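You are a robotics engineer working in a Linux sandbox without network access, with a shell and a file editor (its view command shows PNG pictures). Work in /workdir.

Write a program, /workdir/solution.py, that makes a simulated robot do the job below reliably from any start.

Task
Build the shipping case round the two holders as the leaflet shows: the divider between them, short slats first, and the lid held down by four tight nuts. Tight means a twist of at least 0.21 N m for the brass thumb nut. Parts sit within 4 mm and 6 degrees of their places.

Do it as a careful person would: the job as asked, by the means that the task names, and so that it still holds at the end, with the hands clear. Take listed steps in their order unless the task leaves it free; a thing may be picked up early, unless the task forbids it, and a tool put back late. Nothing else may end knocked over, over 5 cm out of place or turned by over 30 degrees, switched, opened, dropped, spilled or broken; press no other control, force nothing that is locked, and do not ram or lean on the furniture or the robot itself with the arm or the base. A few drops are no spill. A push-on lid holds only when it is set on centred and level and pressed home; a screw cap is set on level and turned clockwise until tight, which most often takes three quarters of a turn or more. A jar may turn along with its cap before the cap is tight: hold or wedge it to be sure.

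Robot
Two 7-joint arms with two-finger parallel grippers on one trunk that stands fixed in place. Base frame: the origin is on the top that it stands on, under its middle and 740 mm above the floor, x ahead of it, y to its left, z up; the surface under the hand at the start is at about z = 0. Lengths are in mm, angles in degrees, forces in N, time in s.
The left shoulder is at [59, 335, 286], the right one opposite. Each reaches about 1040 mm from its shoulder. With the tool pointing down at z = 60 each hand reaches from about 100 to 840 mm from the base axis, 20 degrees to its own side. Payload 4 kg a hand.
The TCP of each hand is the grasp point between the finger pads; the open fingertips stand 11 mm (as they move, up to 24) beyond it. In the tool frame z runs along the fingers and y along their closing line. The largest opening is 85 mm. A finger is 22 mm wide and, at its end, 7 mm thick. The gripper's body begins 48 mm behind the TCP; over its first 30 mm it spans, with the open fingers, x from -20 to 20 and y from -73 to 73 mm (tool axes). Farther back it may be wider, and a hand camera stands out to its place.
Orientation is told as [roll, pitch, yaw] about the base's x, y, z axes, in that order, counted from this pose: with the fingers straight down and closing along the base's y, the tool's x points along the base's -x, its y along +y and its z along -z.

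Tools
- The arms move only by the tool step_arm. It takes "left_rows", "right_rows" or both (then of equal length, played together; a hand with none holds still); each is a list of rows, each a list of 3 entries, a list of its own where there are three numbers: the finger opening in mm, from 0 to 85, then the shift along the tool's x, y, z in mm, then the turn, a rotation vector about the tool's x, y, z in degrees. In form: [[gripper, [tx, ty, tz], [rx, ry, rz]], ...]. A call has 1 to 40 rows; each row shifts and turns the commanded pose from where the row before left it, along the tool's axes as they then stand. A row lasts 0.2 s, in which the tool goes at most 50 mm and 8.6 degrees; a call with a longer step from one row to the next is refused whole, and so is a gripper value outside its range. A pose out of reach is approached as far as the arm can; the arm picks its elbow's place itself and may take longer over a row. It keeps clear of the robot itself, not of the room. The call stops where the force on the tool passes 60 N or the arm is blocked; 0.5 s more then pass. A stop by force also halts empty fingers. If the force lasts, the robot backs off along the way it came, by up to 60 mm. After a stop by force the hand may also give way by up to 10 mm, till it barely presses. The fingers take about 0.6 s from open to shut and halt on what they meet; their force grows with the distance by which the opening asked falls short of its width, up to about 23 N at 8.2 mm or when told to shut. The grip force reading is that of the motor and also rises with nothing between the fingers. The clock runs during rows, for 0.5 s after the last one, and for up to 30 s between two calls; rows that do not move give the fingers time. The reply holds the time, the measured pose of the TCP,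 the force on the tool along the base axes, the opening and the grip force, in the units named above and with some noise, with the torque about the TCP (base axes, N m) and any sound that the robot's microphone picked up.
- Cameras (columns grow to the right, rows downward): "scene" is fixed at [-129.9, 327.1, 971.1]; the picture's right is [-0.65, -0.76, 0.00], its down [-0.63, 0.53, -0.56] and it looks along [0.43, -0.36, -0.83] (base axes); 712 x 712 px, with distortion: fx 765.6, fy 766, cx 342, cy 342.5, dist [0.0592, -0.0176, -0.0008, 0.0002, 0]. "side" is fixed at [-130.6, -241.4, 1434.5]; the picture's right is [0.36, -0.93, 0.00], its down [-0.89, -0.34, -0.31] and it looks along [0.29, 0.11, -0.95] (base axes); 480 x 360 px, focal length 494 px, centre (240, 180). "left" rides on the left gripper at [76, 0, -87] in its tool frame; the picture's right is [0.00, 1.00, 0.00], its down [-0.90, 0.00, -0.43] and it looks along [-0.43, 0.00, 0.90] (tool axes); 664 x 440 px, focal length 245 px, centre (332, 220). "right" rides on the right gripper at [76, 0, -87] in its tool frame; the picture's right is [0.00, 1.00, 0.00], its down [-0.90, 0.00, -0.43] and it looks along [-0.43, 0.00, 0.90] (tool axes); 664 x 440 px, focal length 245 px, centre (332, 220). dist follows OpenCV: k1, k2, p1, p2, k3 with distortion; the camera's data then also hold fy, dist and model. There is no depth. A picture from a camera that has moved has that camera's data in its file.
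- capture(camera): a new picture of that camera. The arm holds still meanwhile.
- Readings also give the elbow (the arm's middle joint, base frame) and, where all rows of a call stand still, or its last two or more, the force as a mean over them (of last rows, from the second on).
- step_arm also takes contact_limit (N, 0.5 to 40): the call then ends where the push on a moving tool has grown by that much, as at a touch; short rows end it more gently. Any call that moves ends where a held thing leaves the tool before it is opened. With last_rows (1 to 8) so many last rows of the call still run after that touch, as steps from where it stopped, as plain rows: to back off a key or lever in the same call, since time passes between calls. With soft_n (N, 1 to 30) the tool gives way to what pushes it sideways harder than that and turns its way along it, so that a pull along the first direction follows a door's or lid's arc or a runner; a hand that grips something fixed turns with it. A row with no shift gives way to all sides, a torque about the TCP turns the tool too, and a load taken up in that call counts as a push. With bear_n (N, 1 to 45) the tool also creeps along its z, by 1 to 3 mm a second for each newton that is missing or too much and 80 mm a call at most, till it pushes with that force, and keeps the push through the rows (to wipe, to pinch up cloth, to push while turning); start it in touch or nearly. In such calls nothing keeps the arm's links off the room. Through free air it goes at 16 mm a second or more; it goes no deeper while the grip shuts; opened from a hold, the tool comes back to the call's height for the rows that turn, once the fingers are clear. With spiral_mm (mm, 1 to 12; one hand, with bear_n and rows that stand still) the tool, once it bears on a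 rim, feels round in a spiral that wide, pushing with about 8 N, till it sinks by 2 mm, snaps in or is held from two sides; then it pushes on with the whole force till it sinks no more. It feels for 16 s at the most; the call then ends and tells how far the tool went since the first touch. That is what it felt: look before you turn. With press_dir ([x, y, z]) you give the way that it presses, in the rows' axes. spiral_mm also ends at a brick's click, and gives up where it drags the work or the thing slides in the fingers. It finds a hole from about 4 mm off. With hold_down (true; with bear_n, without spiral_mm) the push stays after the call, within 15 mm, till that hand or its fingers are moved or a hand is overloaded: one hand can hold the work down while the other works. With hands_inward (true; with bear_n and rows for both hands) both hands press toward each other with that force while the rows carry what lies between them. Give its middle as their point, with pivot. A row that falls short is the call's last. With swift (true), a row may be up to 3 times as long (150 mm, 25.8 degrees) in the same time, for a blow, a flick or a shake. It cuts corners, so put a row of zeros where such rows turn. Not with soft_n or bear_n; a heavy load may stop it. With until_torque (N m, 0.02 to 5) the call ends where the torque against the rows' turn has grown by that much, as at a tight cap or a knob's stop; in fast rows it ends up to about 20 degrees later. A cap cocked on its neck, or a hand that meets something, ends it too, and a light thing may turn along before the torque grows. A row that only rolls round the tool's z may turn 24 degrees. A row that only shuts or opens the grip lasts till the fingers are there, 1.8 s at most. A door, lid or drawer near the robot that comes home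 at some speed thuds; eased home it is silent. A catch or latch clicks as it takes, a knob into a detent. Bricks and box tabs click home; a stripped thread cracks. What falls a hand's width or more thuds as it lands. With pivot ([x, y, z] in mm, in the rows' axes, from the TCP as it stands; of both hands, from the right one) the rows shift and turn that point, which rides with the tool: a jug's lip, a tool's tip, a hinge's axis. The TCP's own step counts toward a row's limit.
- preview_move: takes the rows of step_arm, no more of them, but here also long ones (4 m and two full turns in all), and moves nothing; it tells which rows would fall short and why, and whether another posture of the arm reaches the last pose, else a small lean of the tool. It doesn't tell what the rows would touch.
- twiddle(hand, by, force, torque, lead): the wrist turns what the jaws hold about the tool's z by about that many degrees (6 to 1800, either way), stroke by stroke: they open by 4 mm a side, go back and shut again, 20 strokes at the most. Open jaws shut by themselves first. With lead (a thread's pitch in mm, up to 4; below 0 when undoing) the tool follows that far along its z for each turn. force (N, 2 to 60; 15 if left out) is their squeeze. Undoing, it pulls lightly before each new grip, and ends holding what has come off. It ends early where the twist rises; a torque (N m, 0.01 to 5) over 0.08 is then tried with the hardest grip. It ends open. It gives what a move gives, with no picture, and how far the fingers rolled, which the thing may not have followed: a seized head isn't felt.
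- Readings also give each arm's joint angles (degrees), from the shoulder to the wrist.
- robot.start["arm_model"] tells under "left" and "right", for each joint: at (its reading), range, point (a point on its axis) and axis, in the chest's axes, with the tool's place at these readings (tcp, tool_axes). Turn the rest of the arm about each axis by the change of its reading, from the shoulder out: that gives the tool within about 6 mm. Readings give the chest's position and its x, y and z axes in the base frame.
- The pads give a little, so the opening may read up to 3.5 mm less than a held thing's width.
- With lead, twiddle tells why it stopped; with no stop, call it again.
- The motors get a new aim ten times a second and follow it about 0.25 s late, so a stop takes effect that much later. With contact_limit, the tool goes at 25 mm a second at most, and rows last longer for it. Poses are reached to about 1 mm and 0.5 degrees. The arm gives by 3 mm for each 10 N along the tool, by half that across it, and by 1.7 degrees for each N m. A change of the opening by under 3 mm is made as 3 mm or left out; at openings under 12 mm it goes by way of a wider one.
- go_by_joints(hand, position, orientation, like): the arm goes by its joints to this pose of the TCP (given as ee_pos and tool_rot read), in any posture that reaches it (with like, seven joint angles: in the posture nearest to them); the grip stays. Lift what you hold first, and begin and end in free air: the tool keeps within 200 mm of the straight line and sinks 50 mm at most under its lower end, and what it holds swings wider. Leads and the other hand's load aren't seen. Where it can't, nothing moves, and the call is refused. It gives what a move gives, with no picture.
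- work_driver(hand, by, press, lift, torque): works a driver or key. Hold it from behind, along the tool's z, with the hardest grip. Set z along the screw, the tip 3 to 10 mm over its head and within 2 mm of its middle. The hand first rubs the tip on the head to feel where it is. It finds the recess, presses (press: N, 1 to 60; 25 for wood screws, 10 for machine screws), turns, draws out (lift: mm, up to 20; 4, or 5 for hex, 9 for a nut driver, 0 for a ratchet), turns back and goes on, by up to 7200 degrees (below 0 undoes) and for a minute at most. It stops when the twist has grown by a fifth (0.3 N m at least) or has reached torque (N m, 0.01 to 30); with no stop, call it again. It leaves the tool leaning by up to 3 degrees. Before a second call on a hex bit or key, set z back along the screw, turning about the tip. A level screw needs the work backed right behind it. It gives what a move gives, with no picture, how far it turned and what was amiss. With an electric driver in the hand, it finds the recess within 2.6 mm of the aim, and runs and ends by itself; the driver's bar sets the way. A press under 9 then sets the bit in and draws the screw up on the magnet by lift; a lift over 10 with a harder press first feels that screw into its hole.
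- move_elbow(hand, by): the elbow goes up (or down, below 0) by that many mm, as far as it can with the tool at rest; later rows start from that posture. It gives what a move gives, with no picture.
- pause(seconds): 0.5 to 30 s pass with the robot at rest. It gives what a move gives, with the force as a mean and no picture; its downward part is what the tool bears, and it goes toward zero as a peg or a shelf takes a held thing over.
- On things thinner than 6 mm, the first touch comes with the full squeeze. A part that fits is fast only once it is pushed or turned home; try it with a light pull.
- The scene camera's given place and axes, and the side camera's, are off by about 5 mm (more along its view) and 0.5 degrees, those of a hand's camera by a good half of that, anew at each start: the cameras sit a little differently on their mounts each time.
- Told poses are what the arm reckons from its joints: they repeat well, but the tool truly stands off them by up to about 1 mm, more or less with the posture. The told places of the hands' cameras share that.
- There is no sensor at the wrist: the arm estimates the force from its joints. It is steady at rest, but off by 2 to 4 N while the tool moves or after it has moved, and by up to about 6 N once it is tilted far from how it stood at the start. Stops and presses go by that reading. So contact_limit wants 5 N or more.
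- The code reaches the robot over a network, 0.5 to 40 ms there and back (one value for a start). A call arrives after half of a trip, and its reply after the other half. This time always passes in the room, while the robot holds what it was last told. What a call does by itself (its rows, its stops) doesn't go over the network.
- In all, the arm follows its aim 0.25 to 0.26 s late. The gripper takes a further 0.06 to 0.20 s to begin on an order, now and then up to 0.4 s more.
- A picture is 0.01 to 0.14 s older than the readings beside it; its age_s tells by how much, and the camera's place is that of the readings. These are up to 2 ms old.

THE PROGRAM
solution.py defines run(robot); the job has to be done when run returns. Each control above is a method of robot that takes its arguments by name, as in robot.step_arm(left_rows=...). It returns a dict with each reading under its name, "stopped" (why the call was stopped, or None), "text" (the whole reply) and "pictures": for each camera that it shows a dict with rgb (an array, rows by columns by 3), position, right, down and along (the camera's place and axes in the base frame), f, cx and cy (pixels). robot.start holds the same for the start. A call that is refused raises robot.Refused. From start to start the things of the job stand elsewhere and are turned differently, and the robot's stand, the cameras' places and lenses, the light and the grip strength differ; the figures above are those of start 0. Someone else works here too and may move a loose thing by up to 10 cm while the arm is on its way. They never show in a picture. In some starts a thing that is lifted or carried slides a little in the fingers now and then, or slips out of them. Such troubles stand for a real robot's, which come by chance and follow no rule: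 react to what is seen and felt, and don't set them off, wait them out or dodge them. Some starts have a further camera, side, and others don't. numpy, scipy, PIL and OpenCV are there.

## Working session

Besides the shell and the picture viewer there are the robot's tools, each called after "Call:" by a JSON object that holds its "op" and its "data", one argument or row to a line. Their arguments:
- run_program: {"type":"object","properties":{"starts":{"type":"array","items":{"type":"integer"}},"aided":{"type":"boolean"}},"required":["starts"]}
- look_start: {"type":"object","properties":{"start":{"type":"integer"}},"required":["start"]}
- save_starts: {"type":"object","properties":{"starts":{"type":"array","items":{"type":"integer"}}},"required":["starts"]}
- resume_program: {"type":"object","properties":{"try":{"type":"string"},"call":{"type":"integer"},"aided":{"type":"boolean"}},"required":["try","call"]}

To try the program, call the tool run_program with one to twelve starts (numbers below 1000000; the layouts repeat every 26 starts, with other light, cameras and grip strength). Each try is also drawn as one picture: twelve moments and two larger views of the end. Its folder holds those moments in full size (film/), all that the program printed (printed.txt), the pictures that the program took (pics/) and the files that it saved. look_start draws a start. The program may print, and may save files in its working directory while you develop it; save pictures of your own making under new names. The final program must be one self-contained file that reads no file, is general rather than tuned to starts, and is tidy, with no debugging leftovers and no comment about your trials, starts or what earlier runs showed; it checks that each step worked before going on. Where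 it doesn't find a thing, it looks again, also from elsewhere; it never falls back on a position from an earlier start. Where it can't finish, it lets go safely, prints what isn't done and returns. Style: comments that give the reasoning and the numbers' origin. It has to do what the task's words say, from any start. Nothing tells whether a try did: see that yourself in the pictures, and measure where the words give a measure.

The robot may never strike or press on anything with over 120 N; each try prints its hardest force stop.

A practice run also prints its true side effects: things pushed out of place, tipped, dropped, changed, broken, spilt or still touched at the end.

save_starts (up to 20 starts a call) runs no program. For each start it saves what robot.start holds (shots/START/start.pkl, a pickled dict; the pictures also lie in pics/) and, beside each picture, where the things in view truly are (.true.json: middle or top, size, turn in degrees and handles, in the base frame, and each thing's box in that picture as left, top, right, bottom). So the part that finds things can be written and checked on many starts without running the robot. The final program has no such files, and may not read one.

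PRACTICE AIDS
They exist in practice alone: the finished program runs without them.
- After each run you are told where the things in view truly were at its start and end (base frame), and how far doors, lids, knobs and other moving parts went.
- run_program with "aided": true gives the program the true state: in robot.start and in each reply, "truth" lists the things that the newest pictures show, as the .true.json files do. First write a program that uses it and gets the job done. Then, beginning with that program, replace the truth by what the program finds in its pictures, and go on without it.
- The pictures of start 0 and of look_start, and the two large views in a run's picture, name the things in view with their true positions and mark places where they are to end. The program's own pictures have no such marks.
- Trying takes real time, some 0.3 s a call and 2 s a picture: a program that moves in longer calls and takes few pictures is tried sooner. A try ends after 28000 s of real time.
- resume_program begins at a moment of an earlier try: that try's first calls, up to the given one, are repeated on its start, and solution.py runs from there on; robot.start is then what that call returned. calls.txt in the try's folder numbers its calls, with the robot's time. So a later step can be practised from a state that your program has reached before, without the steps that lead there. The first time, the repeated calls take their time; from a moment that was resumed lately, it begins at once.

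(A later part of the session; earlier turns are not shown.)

Call:
{"op": "run_program", "data": {
  "starts": [160,161,162,163,164,165,166,167,168,169,170,171]
}}

```text
start 160: the program ran to its end; ended at 1600 s after 1221 calls; force stops 0; side effects: none; picture: runs/056_start160/film.png
truly, at the start (base frame, mm): case floor middle [405.0, -60.0, 99.0], turned -90.0 degrees; short slat middle [241.0, -255.0, 14.0], turned 3.0 degrees; short slat middle [206.0, -301.0, 14.0], turned 2.0 degrees; long slat middle [263.0, 86.0, 14.0], turned -1.0 degrees; long slat middle [297.0, 155.0, 14.0], turned -12.0 degrees; short slat middle [207.0, -345.0, 14.0], turned 4.0 degrees; short slat middle [252.0, -392.0, 14.0], turned 0.0 degrees; long slat middle [300.0, 223.0, 14.0], turned 0.0 degrees; long slat middle [239.0, 276.0, 14.0], turned -2.0 degrees; short slat middle [236.0, -429.0, 14.0], turned 3.0 degrees; short slat middle [194.0, -496.0, 14.0], turned -12.0 degrees; long slat middle [272.0, 328.0, 14.0], turned -1.0 degrees; long slat middle [330.0, 406.0, 14.0], turned -5.0 degrees; waxed holder middle [408.0, -236.0, 79.0], turned -88.0 degrees; waxed holder middle [401.0, -405.0, 79.0], turned -105.0 degrees; card divider middle [515.0, 220.0, 76.0], turned -65.0 degrees
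truly, at the end (base frame, mm): case floor middle [405.0, -59.0, 99.0], turned -92.0 degrees; short slat middle [409.0, 44.0, 25.0], turned 178.0 degrees; short slat middle [401.0, -162.0, 79.0], turned -2.0 degrees; long slat middle [344.0, -57.0, 160.0], turned 88.0 degrees; long slat middle [467.0, -61.0, 52.0], turned 88.0 degrees; short slat middle [408.0, 44.0, 79.0], turned 178.0 degrees; short slat middle [401.0, -162.0, 25.0], turned -2.0 degrees; long slat middle [342.0, -56.0, 52.0], turned 88.0 degrees; long slat middle [467.0, -61.0, 106.0], turned 87.0 degrees; short slat middle [409.0, 43.0, 133.0], turned -2.0 degrees; short slat middle [401.0, -161.0, 133.0], turned -2.0 degrees; long slat middle [343.0, -56.0, 106.0], turned 88.0 degrees; long slat middle [466.0, -61.0, 160.0], turned 88.0 degrees; waxed holder middle [407.0, -13.0, 91.0], turned -93.0 degrees; waxed holder middle [403.0, -106.0, 91.0], turned -92.0 degrees; card divider middle [405.0, -60.0, 82.0], turned -2.0 degrees
The divider stands 0.4 mm from the middle.
Looking again: the short slat isn't where it was.
A nut stands fast at 0.57 N m, -0.0 mm from its seat.
A nut stands fast at 0.66 N m, 0.0 mm from its seat.
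A nut stands fast at 0.75 N m, 0.1 mm from its seat.
A nut stands fast at 0.69 N m, -0.4 mm from its seat.
A nut stands fast at 0.51 N m, -0.4 mm from its seat.
A nut stands fast at 0.48 N m, 0.2 mm from its seat.
A nut stands fast at 0.61 N m, -0.3 mm from its seat.
The case is built and its four nuts are tight.

start 161: the program ran to its end; ended at 1707 s after 1273 calls; force stops 0; side effects: none; picture: runs/056_start161/film.png
truly, at the start (base frame, mm): case floor middle [405.0, -10.0, 99.0], turned -90.0 degrees; short slat middle [222.0, -173.0, 14.0], turned 12.0 degrees; short slat middle [251.0, -258.0, 14.0], turned 1.0 degrees; long slat middle [307.0, 177.0, 14.0], turned -1.0 degrees; long slat middle [290.0, 224.0, 14.0], turned -6.0 degrees; short slat middle [245.0, -302.0, 14.0], turned -1.0 degrees; short slat middle [225.0, -344.0, 14.0], turned 5.0 degrees; long slat middle [259.0, 277.0, 14.0], turned -1.0 degrees; long slat middle [313.0, 323.0, 14.0], turned 1.0 degrees; short slat middle [268.0, -400.0, 14.0], turned -3.0 degrees; short slat middle [205.0, -471.0, 14.0], turned 1.0 degrees; long slat middle [247.0, 364.0, 14.0], turned -3.0 degrees; long slat middle [289.0, 439.0, 14.0], turned -2.0 degrees; waxed holder middle [412.0, -218.0, 79.0], turned -17.0 degrees; waxed holder middle [506.0, -378.0, 79.0], turned -90.0 degrees; card divider middle [479.0, 255.0, 76.0], turned -111.0 degrees
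truly, at the end (base frame, mm): case floor middle [398.0, -5.0, 99.0], turned -93.0 degrees; short slat middle [406.0, 97.0, 25.0], turned 177.0 degrees; short slat middle [392.0, -107.0, 25.0], turned -3.0 degrees; long slat middle [460.0, -8.0, 52.0], turned 87.0 degrees; long slat middle [336.0, -2.0, 52.0], turned 86.0 degrees; short slat middle [393.0, -108.0, 79.0], turned -3.0 degrees; short slat middle [404.0, 99.0, 133.0], turned 177.0 degrees; long slat middle [461.0, -10.0, 106.0], turned 87.0 degrees; long slat middle [460.0, -7.0, 160.0], turned 87.0 degrees; short slat middle [403.0, 99.0, 79.0], turned 177.0 degrees; short slat middle [392.0, -108.0, 133.0], turned -3.0 degrees; long slat middle [335.0, -1.0, 160.0], turned 87.0 degrees; waxed holder middle [397.0, -52.0, 91.0], turned 87.0 degrees; waxed holder middle [402.0, 42.0, 91.0], turned -93.0 degrees; card divider middle [398.0, -5.0, 82.0], turned 176.0 degrees; case lid middle [398.0, -5.0, 190.0], turned -93.0 degrees
The divider stands 0.1 mm from the middle.
Looking again: the short slat isn't where it was.
A nut stands fast at 0.69 N m, -0.5 mm from its seat.
Looking again: the nut isn't to be seen on its rod.
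A nut stands fast at 0.78 N m, 0.2 mm from its seat.
A nut stands fast at 0.64 N m, 0.7 mm from its seat.
A nut stands fast at 0.70 N m, 0.6 mm from its seat.
A nut stands fast at 0.54 N m, 0.5 mm from its seat.
A nut stands fast at 0.56 N m, -0.0 mm from its seat.
A nut stands fast at 0.68 N m, 0.6 mm from its seat.
The case is built and its four nuts are tight.

start 162: the program ran to its end; ended at 1614 s after 1197 calls; force stops 0; side effects: none; picture: runs/056_start162/film.png
truly, at the start (base frame, mm): case floor middle [405.0, -10.0, 99.0], turned -90.0 degrees; short slat middle [224.0, -192.0, 14.0], turned -10.0 degrees; short slat middle [234.0, -246.0, 14.0], turned 3.0 degrees; long slat middle [216.0, 152.0, 14.0], turned -7.0 degrees; long slat middle [299.0, 220.0, 14.0], turned -3.0 degrees; short slat middle [226.0, -299.0, 14.0], turned -2.0 degrees; short slat middle [209.0, -351.0, 14.0], turned -1.0 degrees; long slat middle [220.0, 268.0, 14.0], turned 0.0 degrees; long slat middle [250.0, 322.0, 14.0], turned 4.0 degrees; short slat middle [230.0, -393.0, 14.0], turned 1.0 degrees; short slat middle [249.0, -461.0, 14.0], turned -4.0 degrees; long slat middle [315.0, 384.0, 14.0], turned -1.0 degrees; long slat middle [371.0, 475.0, 14.0], turned 1.0 degrees; waxed holder middle [420.0, -242.0, 79.0], turned -64.0 degrees; waxed holder middle [450.0, -378.0, 79.0], turned -90.0 degrees; card divider middle [461.0, 262.0, 76.0], turned -88.0 degrees
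truly, at the end (base frame, mm): case floor middle [404.0, -10.0, 99.0], turned -91.0 degrees; short slat middle [406.0, 92.0, 25.0], turned 179.0 degrees; short slat middle [403.0, -112.0, 25.0], turned 0.0 degrees; long slat middle [466.0, -11.0, 52.0], turned 88.0 degrees; long slat middle [343.0, -8.0, 52.0], turned 89.0 degrees; short slat middle [406.0, 93.0, 79.0], turned 179.0 degrees; short slat middle [406.0, 95.0, 133.0], turned 179.0 degrees; long slat middle [343.0, -8.0, 106.0], turned 89.0 degrees; long slat middle [467.0, -9.0, 106.0], turned 89.0 degrees; short slat middle [403.0, -112.0, 79.0], turned -1.0 degrees; short slat middle [403.0, -112.0, 133.0], turned -1.0 degrees; long slat middle [467.0, -10.0, 160.0], turned 89.0 degrees; long slat middle [343.0, -8.0, 160.0], turned -91.0 degrees; waxed holder middle [402.0, -56.0, 91.0], turned -91.0 degrees; waxed holder middle [405.0, 38.0, 91.0], turned -91.0 degrees; card divider middle [404.0, -10.0, 82.0], turned -1.0 degrees
The divider stands 0.0 mm from the middle.
A nut stands fast at 0.36 N m, -0.4 mm from its seat.
A nut stands fast at 0.41 N m, -0.5 mm from its seat.
A nut stands fast at 0.57 N m, -0.4 mm from its seat.
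A nut stands fast at 0.47 N m, -0.7 mm from its seat.
A nut stands fast at 0.35 N m, -0.7 mm from its seat.
A nut stands fast at 0.35 N m, -0.5 mm from its seat.
A nut stands fast at 0.49 N m, -1.0 mm from its seat.
The case is built and its four nuts are tight.

start 163: the program ran to its end; ended at 1604 s after 1203 calls; force stops 0; side effects: none; picture: runs/056_start163/film.png
truly, at the start (base frame, mm): case floor middle [405.0, -60.0, 99.0], turned -90.0 degrees; short slat middle [226.0, -231.0, 14.0], turned 0.0 degrees; short slat middle [199.0, -289.0, 14.0], turned -2.0 degrees; long slat middle [268.0, 132.0, 14.0], turned 3.0 degrees; long slat middle [300.0, 174.0, 14.0], turned 0.0 degrees; short slat middle [214.0, -345.0, 14.0], turned -2.0 degrees; short slat middle [241.0, -400.0, 14.0], turned 3.0 degrees; long slat middle [268.0, 227.0, 14.0], turned -3.0 degrees; long slat middle [288.0, 276.0, 14.0], turned 0.0 degrees; short slat middle [213.0, -447.0, 14.0], turned 6.0 degrees; short slat middle [262.0, -533.0, 14.0], turned -2.0 degrees; long slat middle [280.0, 328.0, 14.0], turned 1.0 degrees; long slat middle [237.0, 389.0, 14.0], turned 11.0 degrees; waxed holder middle [404.0, -270.0, 79.0], turned -102.0 degrees; waxed holder middle [516.0, -396.0, 79.0], turned -115.0 degrees; card divider middle [459.0, 204.0, 76.0], turned -94.0 degrees
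truly, at the end (base frame, mm): case floor middle [400.0, -59.0, 99.0], turned -92.0 degrees; short slat middle [404.0, 43.0, 25.0], turned 178.0 degrees; short slat middle [403.0, 45.0, 79.0], turned 177.0 degrees; long slat middle [463.0, -62.0, 160.0], turned 88.0 degrees; long slat middle [338.0, -57.0, 160.0], turned 88.0 degrees; short slat middle [396.0, -162.0, 25.0], turned -2.0 degrees; short slat middle [395.0, -162.0, 79.0], turned -2.0 degrees; long slat middle [338.0, -56.0, 52.0], turned 88.0 degrees; long slat middle [463.0, -62.0, 52.0], turned 88.0 degrees; short slat middle [397.0, -162.0, 133.0], turned -2.0 degrees; short slat middle [405.0, 44.0, 133.0], turned -2.0 degrees; long slat middle [463.0, -61.0, 106.0], turned 88.0 degrees; long slat middle [338.0, -58.0, 106.0], turned 88.0 degrees; waxed holder middle [401.0, -12.0, 91.0], turned -92.0 degrees; waxed holder middle [400.0, -106.0, 91.0], turned -92.0 degrees; card divider middle [401.0, -59.0, 82.0], turned -2.0 degrees
The divider stands 0.5 mm from the middle.
Looking again: the nut isn't where it was.
A nut stands fast at 0.41 N m, 7.0 mm from its seat.
Looking again: the nut binds before it is down.
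A nut stands fast at 0.46 N m, -0.5 mm from its seat.
A nut stands fast at 0.55 N m, 0.5 mm from its seat.
A nut stands fast at 0.55 N m, -0.1 mm from its seat.
A nut stands fast at 0.43 N m, -0.0 mm from its seat.
A nut stands fast at 0.28 N m, 0.1 mm from its seat.
A nut stands fast at 0.54 N m, -1.2 mm from its seat.
A nut stands fast at 0.46 N m, -0.1 mm from its seat.
The case is built and its four nuts are tight.

start 164: the program ran to its end; ended at 1604 s after 1240 calls; force stops 0; side effects: none; picture: runs/056_start164/film.png
truly, at the start (base frame, mm): case floor middle [405.0, -10.0, 99.0], turned -90.0 degrees; short slat middle [190.0, -185.0, 14.0], turned 3.0 degrees; short slat middle [225.0, -235.0, 14.0], turned 4.0 degrees; long slat middle [273.0, 165.0, 14.0], turned 12.0 degrees; long slat middle [310.0, 226.0, 14.0], turned 0.0 degrees; short slat middle [230.0, -301.0, 14.0], turned 5.0 degrees; short slat middle [262.0, -345.0, 14.0], turned 0.0 degrees; long slat middle [298.0, 274.0, 14.0], turned -4.0 degrees; long slat middle [282.0, 320.0, 14.0], turned 1.0 degrees; short slat middle [180.0, -391.0, 14.0], turned -7.0 degrees; short slat middle [280.0, -484.0, 14.0], turned 10.0 degrees; long slat middle [276.0, 380.0, 14.0], turned 1.0 degrees; long slat middle [293.0, 468.0, 14.0], turned -5.0 degrees; waxed holder middle [416.0, -251.0, 79.0], turned -86.0 degrees; waxed holder middle [550.0, -376.0, 79.0], turned -116.0 degrees; card divider middle [468.0, 263.0, 76.0], turned -94.0 degrees
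truly, at the end (base frame, mm): case floor middle [403.0, -7.0, 99.0], turned -92.0 degrees; short slat middle [407.0, 96.0, 79.0], turned 178.0 degrees; short slat middle [406.0, 95.0, 25.0], turned 178.0 degrees; long slat middle [466.0, -8.0, 52.0], turned 88.0 degrees; long slat middle [341.0, -5.0, 52.0], turned 88.0 degrees; short slat middle [400.0, -110.0, 79.0], turned -2.0 degrees; short slat middle [400.0, -110.0, 25.0], turned -1.0 degrees; long slat middle [465.0, -9.0, 106.0], turned 88.0 degrees; long slat middle [342.0, -5.0, 106.0], turned 88.0 degrees; short slat middle [407.0, 96.0, 133.0], turned 178.0 degrees; short slat middle [401.0, -110.0, 133.0], turned -2.0 degrees; long slat middle [466.0, -8.0, 160.0], turned 88.0 degrees; long slat middle [342.0, -5.0, 160.0], turned 88.0 degrees; waxed holder middle [403.0, 40.0, 91.0], turned -91.0 degrees; waxed holder middle [403.0, -54.0, 91.0], turned -92.0 degrees; card divider middle [403.0, -7.0, 82.0], turned 178.0 degrees
The divider stands 0.3 mm from the middle.
A nut stands fast at 0.41 N m, -1.6 mm from its seat.
A nut stands fast at 0.52 N m, -1.8 mm from its seat.
A nut stands fast at 0.66 N m, -0.5 mm from its seat.
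A nut stands fast at 0.50 N m, -0.6 mm from its seat.
A nut stands fast at 0.68 N m, -2.0 mm from its seat.
A nut stands fast at 0.67 N m, -1.6 mm from its seat.
A nut stands fast at 0.61 N m, -0.0 mm from its seat.
The case is built and its four nuts are tight.

start 165: the program ran to its end; ended at 1702 s after 1243 calls; force stops 0; side effects: none; picture: runs/056_start165/film.png
truly, at the start (base frame, mm): case floor middle [405.0, 90.0, 99.0], turned -90.0 degrees; short slat middle [198.0, -64.0, 14.0], turned -7.0 degrees; short slat middle [269.0, -145.0, 14.0], turned -4.0 degrees; long slat middle [306.0, 276.0, 14.0], turned -3.0 degrees; long slat middle [257.0, 326.0, 14.0], turned 0.0 degrees; short slat middle [214.0, -187.0, 14.0], turned -3.0 degrees; short slat middle [190.0, -240.0, 14.0], turned 1.0 degrees; long slat middle [269.0, 379.0, 14.0], turned -2.0 degrees; long slat middle [288.0, 427.0, 14.0], turned -3.0 degrees; short slat middle [278.0, -291.0, 14.0], turned -4.0 degrees; short slat middle [227.0, -344.0, 14.0], turned -6.0 degrees; long slat middle [253.0, 481.0, 14.0], turned -3.0 degrees; long slat middle [255.0, 555.0, 14.0], turned -6.0 degrees; waxed holder middle [427.0, -139.0, 79.0], turned -95.0 degrees; waxed holder middle [494.0, -251.0, 79.0], turned -95.0 degrees; card divider middle [538.0, 339.0, 76.0], turned -60.0 degrees
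truly, at the end (base frame, mm): case floor middle [404.0, 93.0, 99.0], turned -92.0 degrees; short slat middle [406.0, 196.0, 25.0], turned 178.0 degrees; short slat middle [407.0, 197.0, 79.0], turned 178.0 degrees; long slat middle [467.0, 92.0, 52.0], turned 88.0 degrees; long slat middle [342.0, 94.0, 52.0], turned 88.0 degrees; short slat middle [400.0, -9.0, 79.0], turned -2.0 degrees; short slat middle [402.0, -10.0, 133.0], turned 178.0 degrees; long slat middle [466.0, 92.0, 106.0], turned 88.0 degrees; long slat middle [341.0, 96.0, 106.0], turned 88.0 degrees; short slat middle [401.0, -9.0, 25.0], turned -2.0 degrees; short slat middle [407.0, 195.0, 133.0], turned 178.0 degrees; long slat middle [341.0, 96.0, 160.0], turned 88.0 degrees; long slat middle [466.0, 91.0, 160.0], turned -92.0 degrees; waxed holder middle [405.0, 141.0, 91.0], turned -91.0 degrees; waxed holder middle [403.0, 46.0, 91.0], turned -92.0 degrees; card divider middle [404.0, 93.0, 82.0], turned -2.0 degrees
The divider stands 0.1 mm from the middle.
Looking again: the nut slipped out of the fingers.
A nut stands fast at 0.83 N m, -0.6 mm from its seat.
A nut stands fast at 0.74 N m, -1.0 mm from its seat.
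A nut stands fast at 0.60 N m, -0.7 mm from its seat.
A nut stands fast at 0.90 N m, -0.9 mm from its seat.
A nut stands fast at 0.65 N m, -1.1 mm from its seat.
A nut stands fast at 0.76 N m, -2.5 mm from its seat.
A nut stands fast at 0.80 N m, -0.6 mm from its seat.
The case is built and its four nuts are tight.

start 166: the program ran to its end; ended at 1542 s after 1108 calls; force stops 0; side effects: none; picture: runs/056_start166/film.png
truly, at the start (base frame, mm): case floor middle [405.0, -110.0, 99.0], turned -90.0 degrees; short slat middle [292.0, -272.0, 14.0], turned 0.0 degrees; short slat middle [256.0, -346.0, 14.0], turned 1.0 degrees; long slat middle [223.0, 65.0, 14.0], turned 1.0 degrees; long slat middle [257.0, 126.0, 14.0], turned 5.0 degrees; short slat middle [226.0, -394.0, 14.0], turned -3.0 degrees; short slat middle [210.0, -438.0, 14.0], turned 2.0 degrees; long slat middle [300.0, 173.0, 14.0], turned 0.0 degrees; long slat middle [262.0, 217.0, 14.0], turned 1.0 degrees; short slat middle [241.0, -497.0, 14.0], turned -4.0 degrees; short slat middle [221.0, -563.0, 14.0], turned -9.0 degrees; long slat middle [290.0, 270.0, 14.0], turned -6.0 degrees; long slat middle [249.0, 351.0, 14.0], turned -10.0 degrees; waxed holder middle [404.0, -351.0, 79.0], turned -103.0 degrees; waxed holder middle [434.0, -461.0, 79.0], turned -94.0 degrees; card divider middle [433.0, 94.0, 76.0], turned -75.0 degrees
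truly, at the end (base frame, mm): case floor middle [406.0, -108.0, 99.0], turned -92.0 degrees; short slat middle [402.0, -212.0, 25.0], turned -2.0 degrees; short slat middle [409.0, -6.0, 25.0], turned -1.0 degrees; long slat middle [469.0, -109.0, 160.0], turned 88.0 degrees; long slat middle [468.0, -111.0, 106.0], turned 88.0 degrees; short slat middle [408.0, -6.0, 79.0], turned -2.0 degrees; short slat middle [402.0, -211.0, 79.0], turned -1.0 degrees; long slat middle [344.0, -106.0, 106.0], turned 88.0 degrees; long slat middle [343.0, -105.0, 52.0], turned 88.0 degrees; short slat middle [404.0, -212.0, 133.0], turned -2.0 degrees; short slat middle [410.0, -6.0, 133.0], turned -1.0 degrees; long slat middle [468.0, -109.0, 52.0], turned 88.0 degrees; long slat middle [344.0, -106.0, 160.0], turned 88.0 degrees; waxed holder middle [408.0, -63.0, 91.0], turned -92.0 degrees; waxed holder middle [406.0, -154.0, 91.0], turned -91.0 degrees; card divider middle [407.0, -109.0, 82.0], turned -2.0 degrees
The divider stands 0.4 mm from the middle.
Looking again: the long slat isn't where it was.
A nut stands fast at 0.47 N m, -0.1 mm from its seat.
A nut stands fast at 0.38 N m, -0.3 mm from its seat.
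A nut stands fast at 0.45 N m, -0.1 mm from its seat.
A nut stands fast at 0.35 N m, -0.0 mm from its seat.
A nut stands fast at 0.33 N m, -0.6 mm from its seat.
A nut stands fast at 0.35 N m, -0.0 mm from its seat.
A nut stands fast at 0.34 N m, 0.1 mm from its seat.
The case is built and its four nuts are tight.

start 167: the program ran to its end; ended at 1519 s after 1118 calls; force stops 0; side effects: none; picture: runs/056_start167/film.png
truly, at the start (base frame, mm): case floor middle [399.0, -103.0, 99.0], turned -91.0 degrees; short slat middle [212.0, -302.0, 14.0], turned 3.0 degrees; short slat middle [251.0, -352.0, 14.0], turned 4.0 degrees; long slat middle [284.0, 85.0, 14.0], turned 2.0 degrees; long slat middle [295.0, 130.0, 14.0], turned 2.0 degrees; short slat middle [252.0, -393.0, 14.0], turned 0.0 degrees; short slat middle [264.0, -455.0, 14.0], turned 2.0 degrees; long slat middle [272.0, 177.0, 14.0], turned 4.0 degrees; long slat middle [302.0, 227.0, 14.0], turned -2.0 degrees; short slat middle [268.0, -500.0, 14.0], turned -5.0 degrees; short slat middle [299.0, -542.0, 14.0], turned 0.0 degrees; long slat middle [275.0, 277.0, 14.0], turned 4.0 degrees; long slat middle [286.0, 349.0, 14.0], turned -12.0 degrees; waxed holder middle [407.0, -333.0, 79.0], turned -51.0 degrees; waxed holder middle [477.0, -472.0, 79.0], turned -94.0 degrees; card divider middle [449.0, 134.0, 76.0], turned -91.0 degrees
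truly, at the end (base frame, mm): case floor middle [398.0, -101.0, 99.0], turned -93.0 degrees; short slat middle [403.0, 3.0, 25.0], turned 177.0 degrees; short slat middle [393.0, -204.0, 25.0], turned -3.0 degrees; long slat middle [336.0, -98.0, 106.0], turned 87.0 degrees; long slat middle [460.0, -103.0, 160.0], turned 87.0 degrees; short slat middle [403.0, 1.0, 79.0], turned -3.0 degrees; short slat middle [402.0, 3.0, 133.0], turned -3.0 degrees; long slat middle [336.0, -97.0, 52.0], turned 87.0 degrees; long slat middle [459.0, -104.0, 106.0], turned 87.0 degrees; short slat middle [394.0, -204.0, 133.0], turned -3.0 degrees; short slat middle [393.0, -205.0, 79.0], turned -3.0 degrees; long slat middle [460.0, -104.0, 52.0], turned 87.0 degrees; long slat middle [336.0, -97.0, 160.0], turned 88.0 degrees; waxed holder middle [395.0, -148.0, 91.0], turned -92.0 degrees; waxed holder middle [400.0, -54.0, 91.0], turned -93.0 degrees; card divider middle [399.0, -101.0, 82.0], turned -3.0 degrees
The divider stands 0.4 mm from the middle.
A nut stands fast at 0.63 N m, -0.5 mm from its seat.
A nut stands fast at 0.69 N m, 0.0 mm from its seat.
A nut stands fast at 0.63 N m, 0.3 mm from its seat.
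A nut stands fast at 0.64 N m, 0.3 mm from its seat.
A nut stands fast at 0.60 N m, -0.2 mm from its seat.
A nut stands fast at 0.61 N m, 0.2 mm from its seat.
A nut stands fast at 0.63 N m, 0.6 mm from its seat.
The case is built and its four nuts are tight.

start 168: the program ran to its end; ended at 1819 s after 1316 calls; force stops 0; side effects: none; picture: runs/056_start168/film.png
truly, at the start (base frame, mm): case floor middle [401.0, 7.0, 99.0], turned -91.0 degrees; short slat middle [185.0, -190.0, 14.0], turned 9.0 degrees; short slat middle [229.0, -254.0, 14.0], turned 1.0 degrees; long slat middle [252.0, 177.0, 14.0], turned 4.0 degrees; long slat middle [300.0, 224.0, 14.0], turned 0.0 degrees; short slat middle [229.0, -295.0, 14.0], turned 5.0 degrees; short slat middle [236.0, -350.0, 14.0], turned -6.0 degrees; long slat middle [276.0, 275.0, 14.0], turned -1.0 degrees; long slat middle [298.0, 325.0, 14.0], turned -2.0 degrees; short slat middle [252.0, -391.0, 14.0], turned 0.0 degrees; short slat middle [281.0, -433.0, 14.0], turned 0.0 degrees; long slat middle [300.0, 371.0, 14.0], turned 0.0 degrees; long slat middle [399.0, 478.0, 14.0], turned 13.0 degrees; waxed holder middle [417.0, -217.0, 79.0], turned -107.0 degrees; waxed holder middle [407.0, -340.0, 79.0], turned -102.0 degrees; card divider middle [473.0, 238.0, 76.0], turned -91.0 degrees
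truly, at the end (base frame, mm): case floor middle [401.0, 8.0, 99.0], turned -91.0 degrees; short slat middle [403.0, 111.0, 25.0], turned 178.0 degrees; short slat middle [399.0, -96.0, 25.0], turned -1.0 degrees; long slat middle [340.0, 10.0, 52.0], turned 89.0 degrees; long slat middle [463.0, 7.0, 106.0], turned -91.0 degrees; short slat middle [402.0, 112.0, 79.0], turned 179.0 degrees; short slat middle [400.0, -95.0, 79.0], turned -1.0 degrees; long slat middle [463.0, 6.0, 52.0], turned 88.0 degrees; long slat middle [464.0, 8.0, 160.0], turned 89.0 degrees; short slat middle [402.0, 112.0, 133.0], turned 179.0 degrees; short slat middle [399.0, -94.0, 133.0], turned -1.0 degrees; long slat middle [338.0, 10.0, 160.0], turned 89.0 degrees; long slat middle [338.0, 10.0, 106.0], turned 89.0 degrees; waxed holder middle [401.0, 54.0, 91.0], turned -90.0 degrees; waxed holder middle [400.0, -39.0, 91.0], turned -91.0 degrees; card divider middle [401.0, 7.0, 82.0], turned -1.0 degrees
The divider stands 0.4 mm from the middle.
Looking again: the long slat slipped out of the fingers.
Looking again: the nut isn't where it was.
A nut stands fast at 0.53 N m, 0.3 mm from its seat.
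A nut stands fast at 0.57 N m, -0.3 mm from its seat.
A nut stands fast at 0.55 N m, -0.8 mm from its seat.
A nut stands fast at 0.54 N m, -0.7 mm from its seat.
A nut stands fast at 0.46 N m, -0.3 mm from its seat.
A nut stands fast at 0.57 N m, -0.0 mm from its seat.
A nut stands fast at 0.69 N m, -0.2 mm from its seat.
The case is built and its four nuts are tight.

start 169: the program ran to its end; ended at 1539 s after 1147 calls; force stops 0; side effects: none; picture: runs/056_start169/film.png
truly, at the start (base frame, mm): case floor middle [405.0, -60.0, 99.0], turned -90.0 degrees; short slat middle [211.0, -230.0, 14.0], turned -15.0 degrees; short slat middle [248.0, -298.0, 14.0], turned -5.0 degrees; long slat middle [267.0, 118.0, 14.0], turned -2.0 degrees; long slat middle [286.0, 176.0, 14.0], turned 6.0 degrees; short slat middle [232.0, -343.0, 14.0], turned -2.0 degrees; short slat middle [199.0, -400.0, 14.0], turned 3.0 degrees; long slat middle [300.0, 223.0, 14.0], turned 0.0 degrees; long slat middle [297.0, 271.0, 14.0], turned -2.0 degrees; short slat middle [237.0, -449.0, 14.0], turned 1.0 degrees; short slat middle [237.0, -525.0, 14.0], turned 18.0 degrees; long slat middle [291.0, 332.0, 14.0], turned 0.0 degrees; long slat middle [270.0, 389.0, 14.0], turned -4.0 degrees; waxed holder middle [415.0, -250.0, 79.0], turned -74.0 degrees; waxed holder middle [498.0, -388.0, 79.0], turned -76.0 degrees; card divider middle [457.0, 127.0, 76.0], turned -79.0 degrees
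truly, at the end (base frame, mm): case floor middle [405.0, -57.0, 99.0], turned -91.0 degrees; short slat middle [406.0, 44.0, 79.0], turned 179.0 degrees; short slat middle [406.0, 45.0, 25.0], turned 179.0 degrees; long slat middle [466.0, -59.0, 52.0], turned 89.0 degrees; long slat middle [342.0, -57.0, 106.0], turned 89.0 degrees; short slat middle [404.0, -160.0, 25.0], turned -1.0 degrees; short slat middle [407.0, 46.0, 133.0], turned 179.0 degrees; long slat middle [467.0, -57.0, 160.0], turned 89.0 degrees; long slat middle [466.0, -58.0, 106.0], turned 89.0 degrees; short slat middle [403.0, -161.0, 79.0], turned -1.0 degrees; short slat middle [402.0, -160.0, 133.0], turned -180.0 degrees; long slat middle [344.0, -55.0, 52.0], turned 89.0 degrees; long slat middle [343.0, -56.0, 160.0], turned 89.0 degrees; waxed holder middle [404.0, -103.0, 91.0], turned -91.0 degrees; waxed holder middle [405.0, -12.0, 91.0], turned -91.0 degrees; card divider middle [404.0, -58.0, 82.0], turned -1.0 degrees
The divider stands 0.0 mm from the middle.
A nut stands fast at 0.58 N m, -0.6 mm from its seat.
A nut stands fast at 0.69 N m, -0.8 mm from its seat.
A nut stands fast at 0.70 N m, 0.0 mm from its seat.
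A nut stands fast at 0.59 N m, -0.3 mm from its seat.
A nut stands fast at 0.80 N m, 0.1 mm from its seat.
A nut stands fast at 0.75 N m, -0.5 mm from its seat.
A nut stands fast at 0.55 N m, -0.1 mm from its seat.
The case is built and its four nuts are tight.

start 170: the program ran to its end; ended at 1648 s after 1222 calls; force stops 0; side effects: none; picture: runs/056_start170/film.png
truly, at the start (base frame, mm): case floor middle [395.0, 84.0, 99.0], turned -90.0 degrees; short slat middle [252.0, -98.0, 14.0], turned -10.0 degrees; short slat middle [252.0, -144.0, 14.0], turned 0.0 degrees; long slat middle [300.0, 275.0, 14.0], turned 0.0 degrees; long slat middle [275.0, 326.0, 14.0], turned -6.0 degrees; short slat middle [311.0, -190.0, 14.0], turned 3.0 degrees; short slat middle [255.0, -246.0, 14.0], turned 7.0 degrees; long slat middle [300.0, 373.0, 14.0], turned 0.0 degrees; long slat middle [300.0, 422.0, 14.0], turned 0.0 degrees; short slat middle [213.0, -302.0, 14.0], turned 3.0 degrees; short slat middle [309.0, -398.0, 14.0], turned 26.0 degrees; long slat middle [214.0, 474.0, 14.0], turned 2.0 degrees; long slat middle [225.0, 548.0, 14.0], turned 13.0 degrees; waxed holder middle [417.0, -100.0, 79.0], turned -96.0 degrees; waxed holder middle [484.0, -248.0, 79.0], turned -85.0 degrees; card divider middle [460.0, 359.0, 76.0], turned -78.0 degrees
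truly, at the end (base frame, mm): case floor middle [397.0, 86.0, 99.0], turned -91.0 degrees; short slat middle [398.0, 188.0, 79.0], turned 178.0 degrees; short slat middle [394.0, -17.0, 25.0], turned -1.0 degrees; long slat middle [460.0, 85.0, 52.0], turned 89.0 degrees; long slat middle [335.0, 88.0, 52.0], turned 89.0 degrees; short slat middle [395.0, -16.0, 79.0], turned -1.0 degrees; short slat middle [400.0, 189.0, 25.0], turned 179.0 degrees; long slat middle [459.0, 83.0, 106.0], turned 89.0 degrees; long slat middle [335.0, 88.0, 106.0], turned 89.0 degrees; short slat middle [400.0, 189.0, 133.0], turned 178.0 degrees; short slat middle [394.0, -18.0, 133.0], turned -2.0 degrees; long slat middle [459.0, 85.0, 160.0], turned 88.0 degrees; long slat middle [335.0, 88.0, 160.0], turned -92.0 degrees; waxed holder middle [396.0, 40.0, 91.0], turned -91.0 degrees; waxed holder middle [396.0, 131.0, 91.0], turned -91.0 degrees; card divider middle [397.0, 86.0, 82.0], turned -1.0 degrees
The divider stands 0.1 mm from the middle.
Looking again: the long slat isn't where it was.
A nut stands fast at 0.69 N m, -0.3 mm from its seat.
A nut stands fast at 0.81 N m, -0.5 mm from its seat.
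A nut stands fast at 0.61 N m, -1.0 mm from its seat.
A nut stands fast at 0.85 N m, -1.0 mm from its seat.
A nut stands fast at 0.77 N m, -0.8 mm from its seat.
A nut stands fast at 0.94 N m, -0.5 mm from its seat.
A nut stands fast at 0.82 N m, -0.9 mm from its seat.
The case is built and its four nuts are tight.

start 171: the program ran to its end; ended at 1580 s after 1150 calls; force stops 0; side effects: none; picture: runs/056_start171/film.png
truly, at the start (base frame, mm): case floor middle [405.0, -110.0, 99.0], turned -90.0 degrees; short slat middle [248.0, -299.0, 14.0], turned 7.0 degrees; short slat middle [254.0, -348.0, 14.0], turned 1.0 degrees; long slat middle [286.0, 72.0, 14.0], turned -7.0 degrees; long slat middle [264.0, 125.0, 14.0], turned 2.0 degrees; short slat middle [227.0, -387.0, 14.0], turned 3.0 degrees; short slat middle [294.0, -447.0, 14.0], turned 6.0 degrees; long slat middle [224.0, 185.0, 14.0], turned -1.0 degrees; long slat middle [275.0, 231.0, 14.0], turned 0.0 degrees; short slat middle [257.0, -498.0, 14.0], turned 6.0 degrees; short slat middle [252.0, -577.0, 14.0], turned 6.0 degrees; long slat middle [302.0, 278.0, 14.0], turned -4.0 degrees; long slat middle [278.0, 338.0, 14.0], turned 2.0 degrees; waxed holder middle [422.0, -321.0, 79.0], turned -11.0 degrees; waxed holder middle [532.0, -449.0, 79.0], turned -80.0 degrees; card divider middle [508.0, 164.0, 76.0], turned -101.0 degrees
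truly, at the end (base frame, mm): case floor middle [405.0, -106.0, 99.0], turned -92.0 degrees; short slat middle [409.0, -2.0, 25.0], turned -2.0 degrees; short slat middle [409.0, -2.0, 79.0], turned -2.0 degrees; long slat middle [343.0, -103.0, 52.0], turned 88.0 degrees; long slat middle [467.0, -107.0, 52.0], turned 88.0 degrees; short slat middle [402.0, -209.0, 79.0], turned -1.0 degrees; short slat middle [409.0, -1.0, 133.0], turned -2.0 degrees; long slat middle [467.0, -107.0, 160.0], turned 88.0 degrees; long slat middle [343.0, -102.0, 106.0], turned 88.0 degrees; short slat middle [403.0, -208.0, 133.0], turned -1.0 degrees; short slat middle [402.0, -208.0, 25.0], turned -2.0 degrees; long slat middle [344.0, -102.0, 160.0], turned 88.0 degrees; long slat middle [467.0, -106.0, 106.0], turned 88.0 degrees; waxed holder middle [404.0, -153.0, 91.0], turned 88.0 degrees; waxed holder middle [405.0, -58.0, 91.0], turned -92.0 degrees; card divider middle [405.0, -106.0, 82.0], turned 178.0 degrees
The divider stands 0.0 mm from the middle.
A nut stands fast at 0.65 N m, -0.4 mm from its seat.
A nut stands fast at 0.75 N m, -0.3 mm from its seat.
A nut stands fast at 0.77 N m, 0.6 mm from its seat.
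A nut stands fast at 0.70 N m, -0.1 mm from its seat.
A nut stands fast at 0.80 N m, -0.3 mm from its seat.
A nut stands fast at 0.63 N m, -0.0 mm from its seat.
A nut stands fast at 0.87 N m, 0.1 mm from its seat.
The case is built and its four nuts are tight.
```

View /workdir/runs/056_start161/film.png

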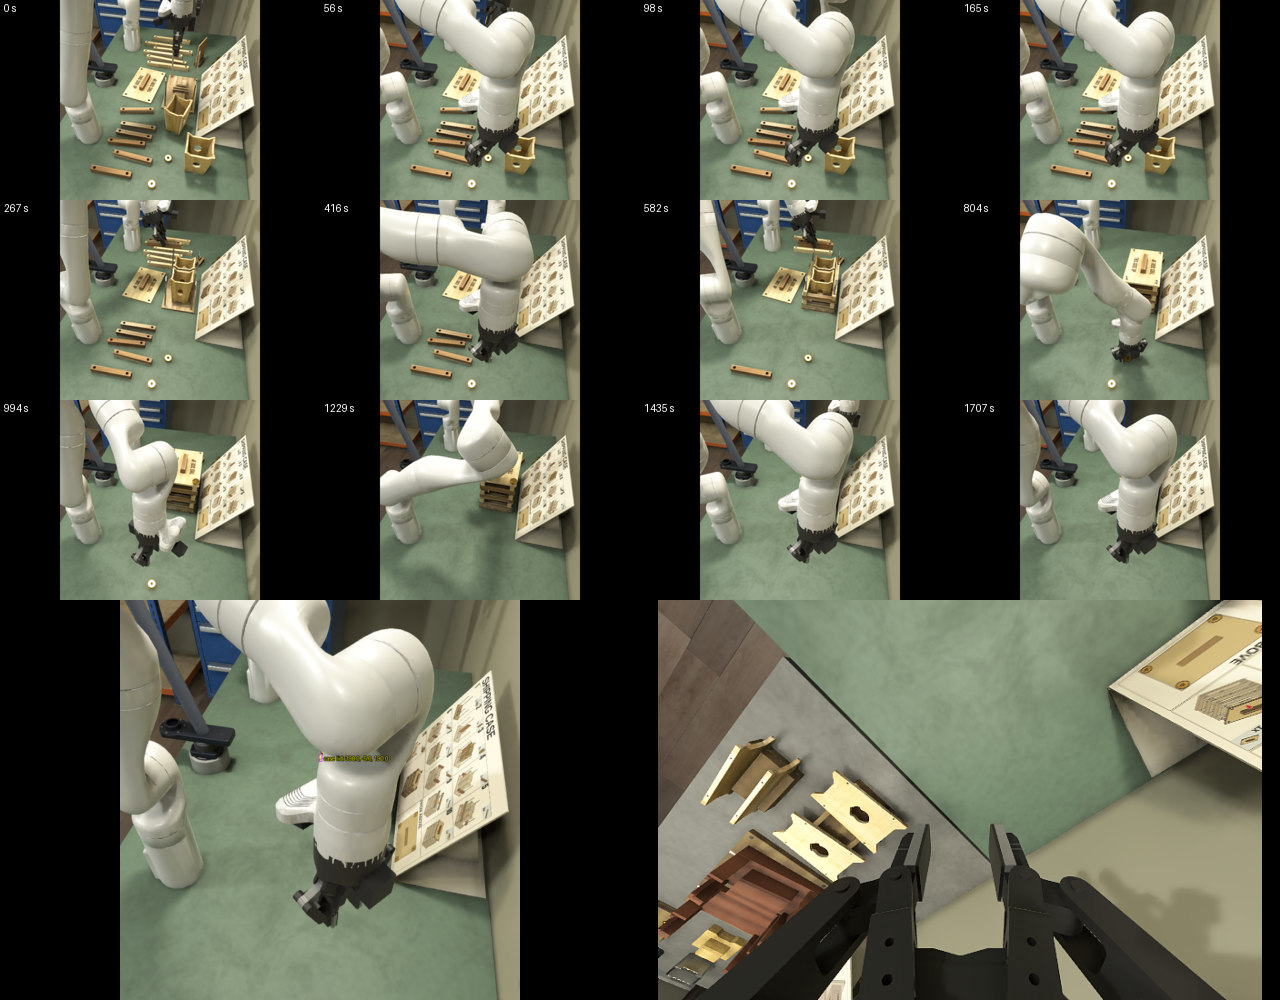

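View /workdir/runs/056_start163/film.png

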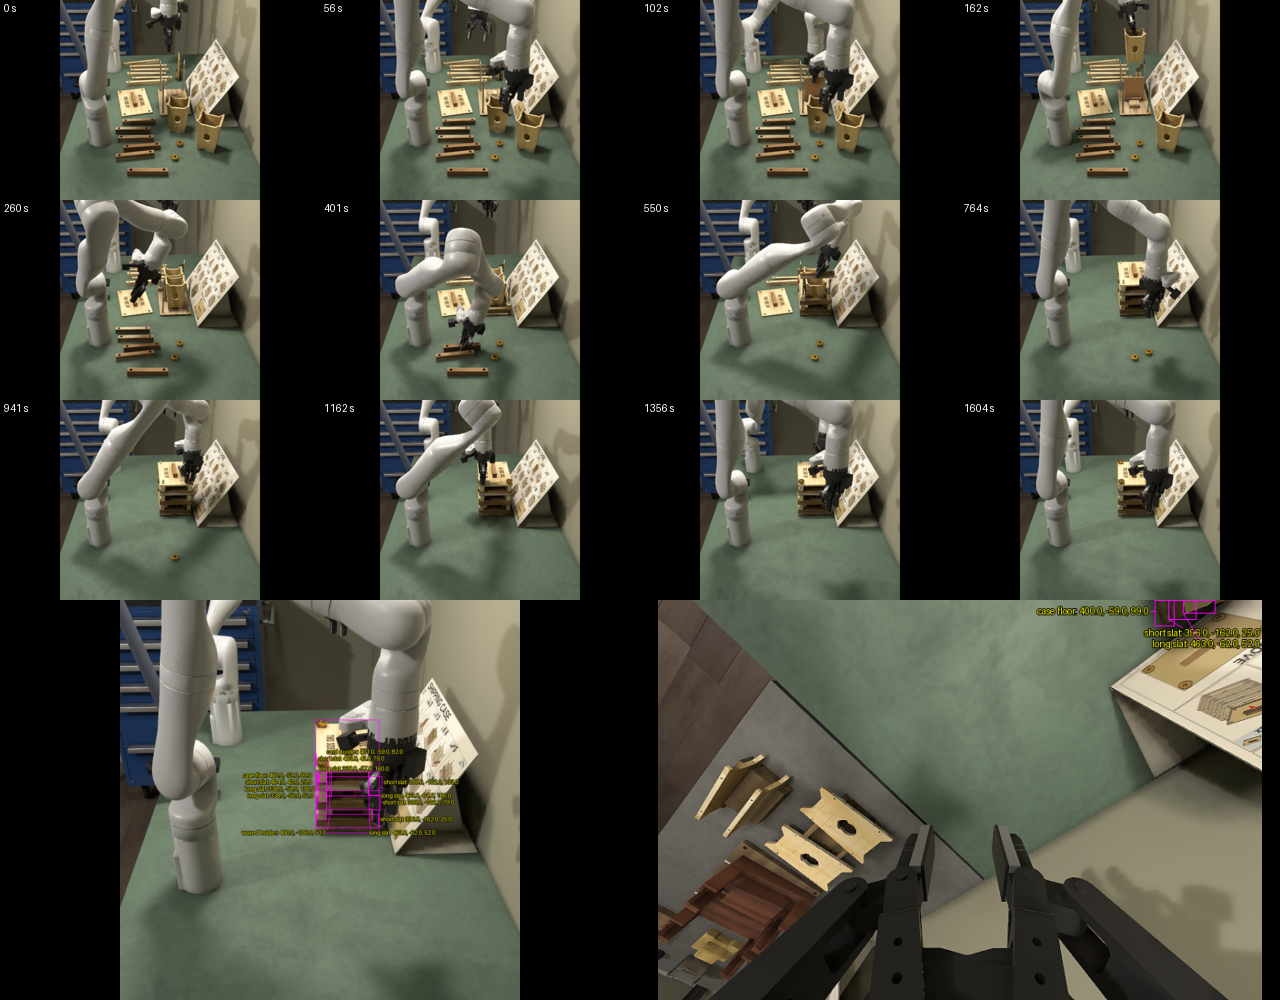

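```bash
cd /workdir && ls runs/056_start163 runs/056_start163/film; ls runs/056_start163/pics | tail -80 | tr '\n' ' '; sed -n 1,5p runs/056_start163/calls.txt | cut -c1-300; cat tmp/mg.py; cat dev/raw.py
```

```text
runs/056_start163:
calls.txt
film
film.png
pics
printed.txt
solution.py

runs/056_start163/film:
00_0s.png
01_56s.png
02_102s.png
03_162s.png
04_260s.png
05_401s.png
06_550s.png
07_764s.png
08_941s.png
09_1162s.png
10_1356s.png
11_1604s.png
653_right.json 653_right.png 656_right.json 656_right.png 659_right.json 659_right.png 663_right.json 663_right.png 666_right.json 666_right.png 669_right.json 669_right.png 672_right.json 672_right.png 677_right.json 677_right.png 681_right.json 681_right.png 684_right.json 684_right.png 688_right.json 688_right.png 797_right.json 797_right.png 800_right.json 800_right.png 803_right.json 803_right.png 806_right.json 806_right.png 809_right.json 809_right.png 812_right.json 812_right.png 815_right.json 815_right.png 818_right.json 818_right.png 821_right.json 821_right.png 825_right.json 825_right.png 834_right.json 834_right.png 837_right.json 837_right.png 840_right.json 840_right.png 843_right.json 843_right.png 846_right.json 846_right.png 850_right.json 850_right.png 853_right.json 853_right.png 856_right.json 856_right.png 859_right.json 859_right.png 865_right.json 865_right.png 869_right.json 869_right.png 873_right.json 873_right.png 876_right.json 876_right.png 979_right.json 979_right.png 982_right.json 982_right.png 986_left.json 986_left.png 989_left.json 989_left.png 992_left.json 992_left.png 996_left.json 996_left.png 1 2.3 s step_arm
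2 5.5 s step_arm
3 6.5 s pause
4 6.6 s capture
5 8.9 s step_arm
import cv2,glob,sys,numpy as np,os
d=sys.argv[1]; d=('/workdir/keep/' if os.path.isdir('/workdir/keep/'+d) else '/workdir/runs/')+d
ims=[]
for i in sys.argv[2].split(','):
    im=cv2.imread(glob.glob(d+'/pics/%03d_*.png'%int(i))[0]); im=cv2.resize(im,(531,352),interpolation=cv2.INTER_AREA); cv2.putText(im,i,(5,20),0,.6,(255,255,0),2); ims.append(im)
while len(ims)%3: ims.append(ims[0]*0)
cv2.imwrite('/workdir/tmp/o.png',np.vstack([np.hstack(ims[k:k+3]) for k in range(0,len(ims),3)]))
"""views from a final-build run's pictures: R=Raw('046_start142'); R.view(978)"""
exec(open('/workdir/dev/lab.py').read().split("if __name__")[0])
import os
class Raw:
    def __init__(s,name):
        s.dir=('/workdir/keep/' if os.path.isdir('/workdir/keep/'+name) else '/workdir/runs/')+name+'/pics/'
        s.files={int(f.split('_')[0]):f[:-4] for f in os.listdir(s.dir) if f.endswith('.png') and not f.startswith('000')}
        s.ids=sorted(s.files)
        s.holder=pose(76,0,-87); s.holder[:3,:3]=Rotation.from_matrix(np.array([[0,1,0],[-.9026,0,-.4305],[-.4305,0,.9026]]).T).as_matrix()
        s.mounts={}
        for h in ('left','right'):
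            s.mounts[h]=np.zeros(6)
            s.mounts[h],n=calibrate([s.view(i) for i in [i for i in s.ids if h in s.files[i]][:6]])
    def view(s,i,opening=85):
        f=s.dir+s.files[i]; pic=json.load(open(f+'.json')); pic['rgb']=cv2.imread(f+'.png')[...,::-1]
        v=View(pic,s.holder,s.mounts[s.files[i].split('_')[1]],opening); v.id=i; v.rgb=pic['rgb']; return v
def fake_job(n_done):
    job=Job.__new__(Job); job.steps=leaflet_steps(); job.case=None; job.built=[]; job.tight=[]; job.loose=[]; job.fixed=joined(); job.arms=[]
    job.tried=[]; job.setbacks=0; job.awaited=None
    for name,side in (('right',-1),('left',1)):
        a=Arm.__new__(Arm); a.name,a.side=name,side; a.shoulder=np.array([59.,335*side,286]); a.calibrated=True; a.load=None; a.opening=85; job.arms.append(a)
    for x, y, _ in [arm.shoulder for arm in job.arms] + [(0, 0, 0)]:
        job.keep_clear_of(box((x - 50, x + 50), (y - 50, y + 50), (0, 340)))
    job.keep_clear_of(box((670, 900), (-1000, 1000), (0, 1000)))
    for st in job.steps[:n_done]: job.finish(st)
    return job
```

```bash
cd /workdir && ls runs/056_start163/pics | grep png | sed 's/.png//' | sort -n | awk -F_ '$1>600' | tr '\n' ' '; echo; echo; ls runs/056_start161/pics | grep png | sed 's/.png//' | sort -n | awk -F_ '$1>600' | tr '\n' ' '; echo; sed -n 686,800p runs/056_start163/calls.txt | awk '{printf "%s:%s ", $1,$2}'; python3 tmp/mg.py 056_start163 681,684,688,797,800,803,821,825,834
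```

```text
603_right 607_left 610_left 613_left 616_left 619_left 622_left 627_right 630_right 634_right 637_right 640_right 643_right 646_right 649_right 653_right 656_right 659_right 663_right 666_right 669_right 672_right 677_right 681_right 684_right 688_right 797_right 800_right 803_right 806_right 809_right 812_right 815_right 818_right 821_right 825_right 834_right 837_right 840_right 843_right 846_right 850_right 853_right 856_right 859_right 865_right 869_right 873_right 876_right 979_right 982_right 986_left 989_left 992_left 996_left 1000_left 1003_left 1006_left 1011_left 1015_left 1018_left 1021_left 1094_left 1097_left 1100_left 1103_left 1106_left 1111_left 1114_left 1117_left 1120_left 1125_left 1129_left 1132_left 1135_left 1198_left 1201_left 1205_right 1208_right 1218_right 1221_right 1224_right 1227_right 1237_right 1240_right 1244_left 1248_left 1263_left 1266_left 

601_right 604_right 608_right 612_right 615_right 618_right 624_right 628_right 631_right 634_right 637_right 640_right 643_right 647_right 651_left 654_left 657_left 660_left 663_left 666_left 670_right 673_right 677_right 681_right 684_right 687_right 690_right 695_right 699_right 702_right 705_right 817_right 820_right 824_right 827_right 830_right 834_right 837_right 840_right 843_right 848_right 852_right 855_right 858_right 957_right 960_right 963_right 966_right 969_right 972_right 975_right 978_right 981_right 984_right 997_right 1000_right 1004_left 1007_left 1010_left 1014_left 1017_left 1020_left 1023_left 1028_left 1032_left 1035_left 1038_left 1133_left 1137_left 1140_left 1143_left 1146_left 1151_left 1154_left 1157_left 1160_left 1165_left 1169_left 1172_left 1175_left 1260_left 1263_left 1267_right 1270_right 1285_right 1288_right 1291_right 1294_right 1306_right 1309_right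 1314_left 1317_left 1333_left 1336_left 
686:899.0 687:899.7 688:900.6 689:901.3 690:902.0 691:902.7 692:903.4 693:904.1 694:904.8 695:905.5 696:906.9 697:907.8 698:910.1 699:910.8 700:911.9 701:912.6 702:913.4 703:914.1 704:914.8 705:915.5 706:916.2 707:916.9 708:918.7 709:920.6 710:922.9 711:923.6 712:924.5 713:925.2 714:925.9 715:926.6 716:927.3 717:928.0 718:928.7 719:929.6 720:930.7 721:931.6 722:933.3 723:934.0 724:934.9 725:935.6 726:936.3 727:937.0 728:937.7 729:938.4 730:939.1 731:939.9 732:941.2 733:942.1 734:944.1 735:945.0 736:945.9 737:947.3 738:948.0 739:948.8 740:950.4 741:951.3 742:952.3 743:952.3 744:955.0 745:956.0 746:956.0 747:960.8 748:961.8 749:961.8 750:964.2 751:965.2 752:965.2 753:968.7 754:969.7 755:969.7 756:971.3 757:972.3 758:972.3 759:976.5 760:977.5 761:977.5 762:980.8 763:981.8 764:981.8 765:988.4 766:989.4 767:989.4 768:992.4 769:993.4 770:993.4 771:996.0 772:996.9 773:997.6 774:998.3 775:999.0 776:999.9 777:1000.6 778:1001.6 779:1001.6 780:1004.4 781:1005.4 782:1005.4 783:1009.4 784:1010.4 785:1010.4 786:1011.9 787:1012.9 788:1012.9 789:1015.5 790:1016.5 791:1016.5 792:1017.6 793:1024.9 794:1025.9 795:1025.9 796:1029.1 797:1030.1 798:1030.2 799:1031.9 800:1032.9 
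```

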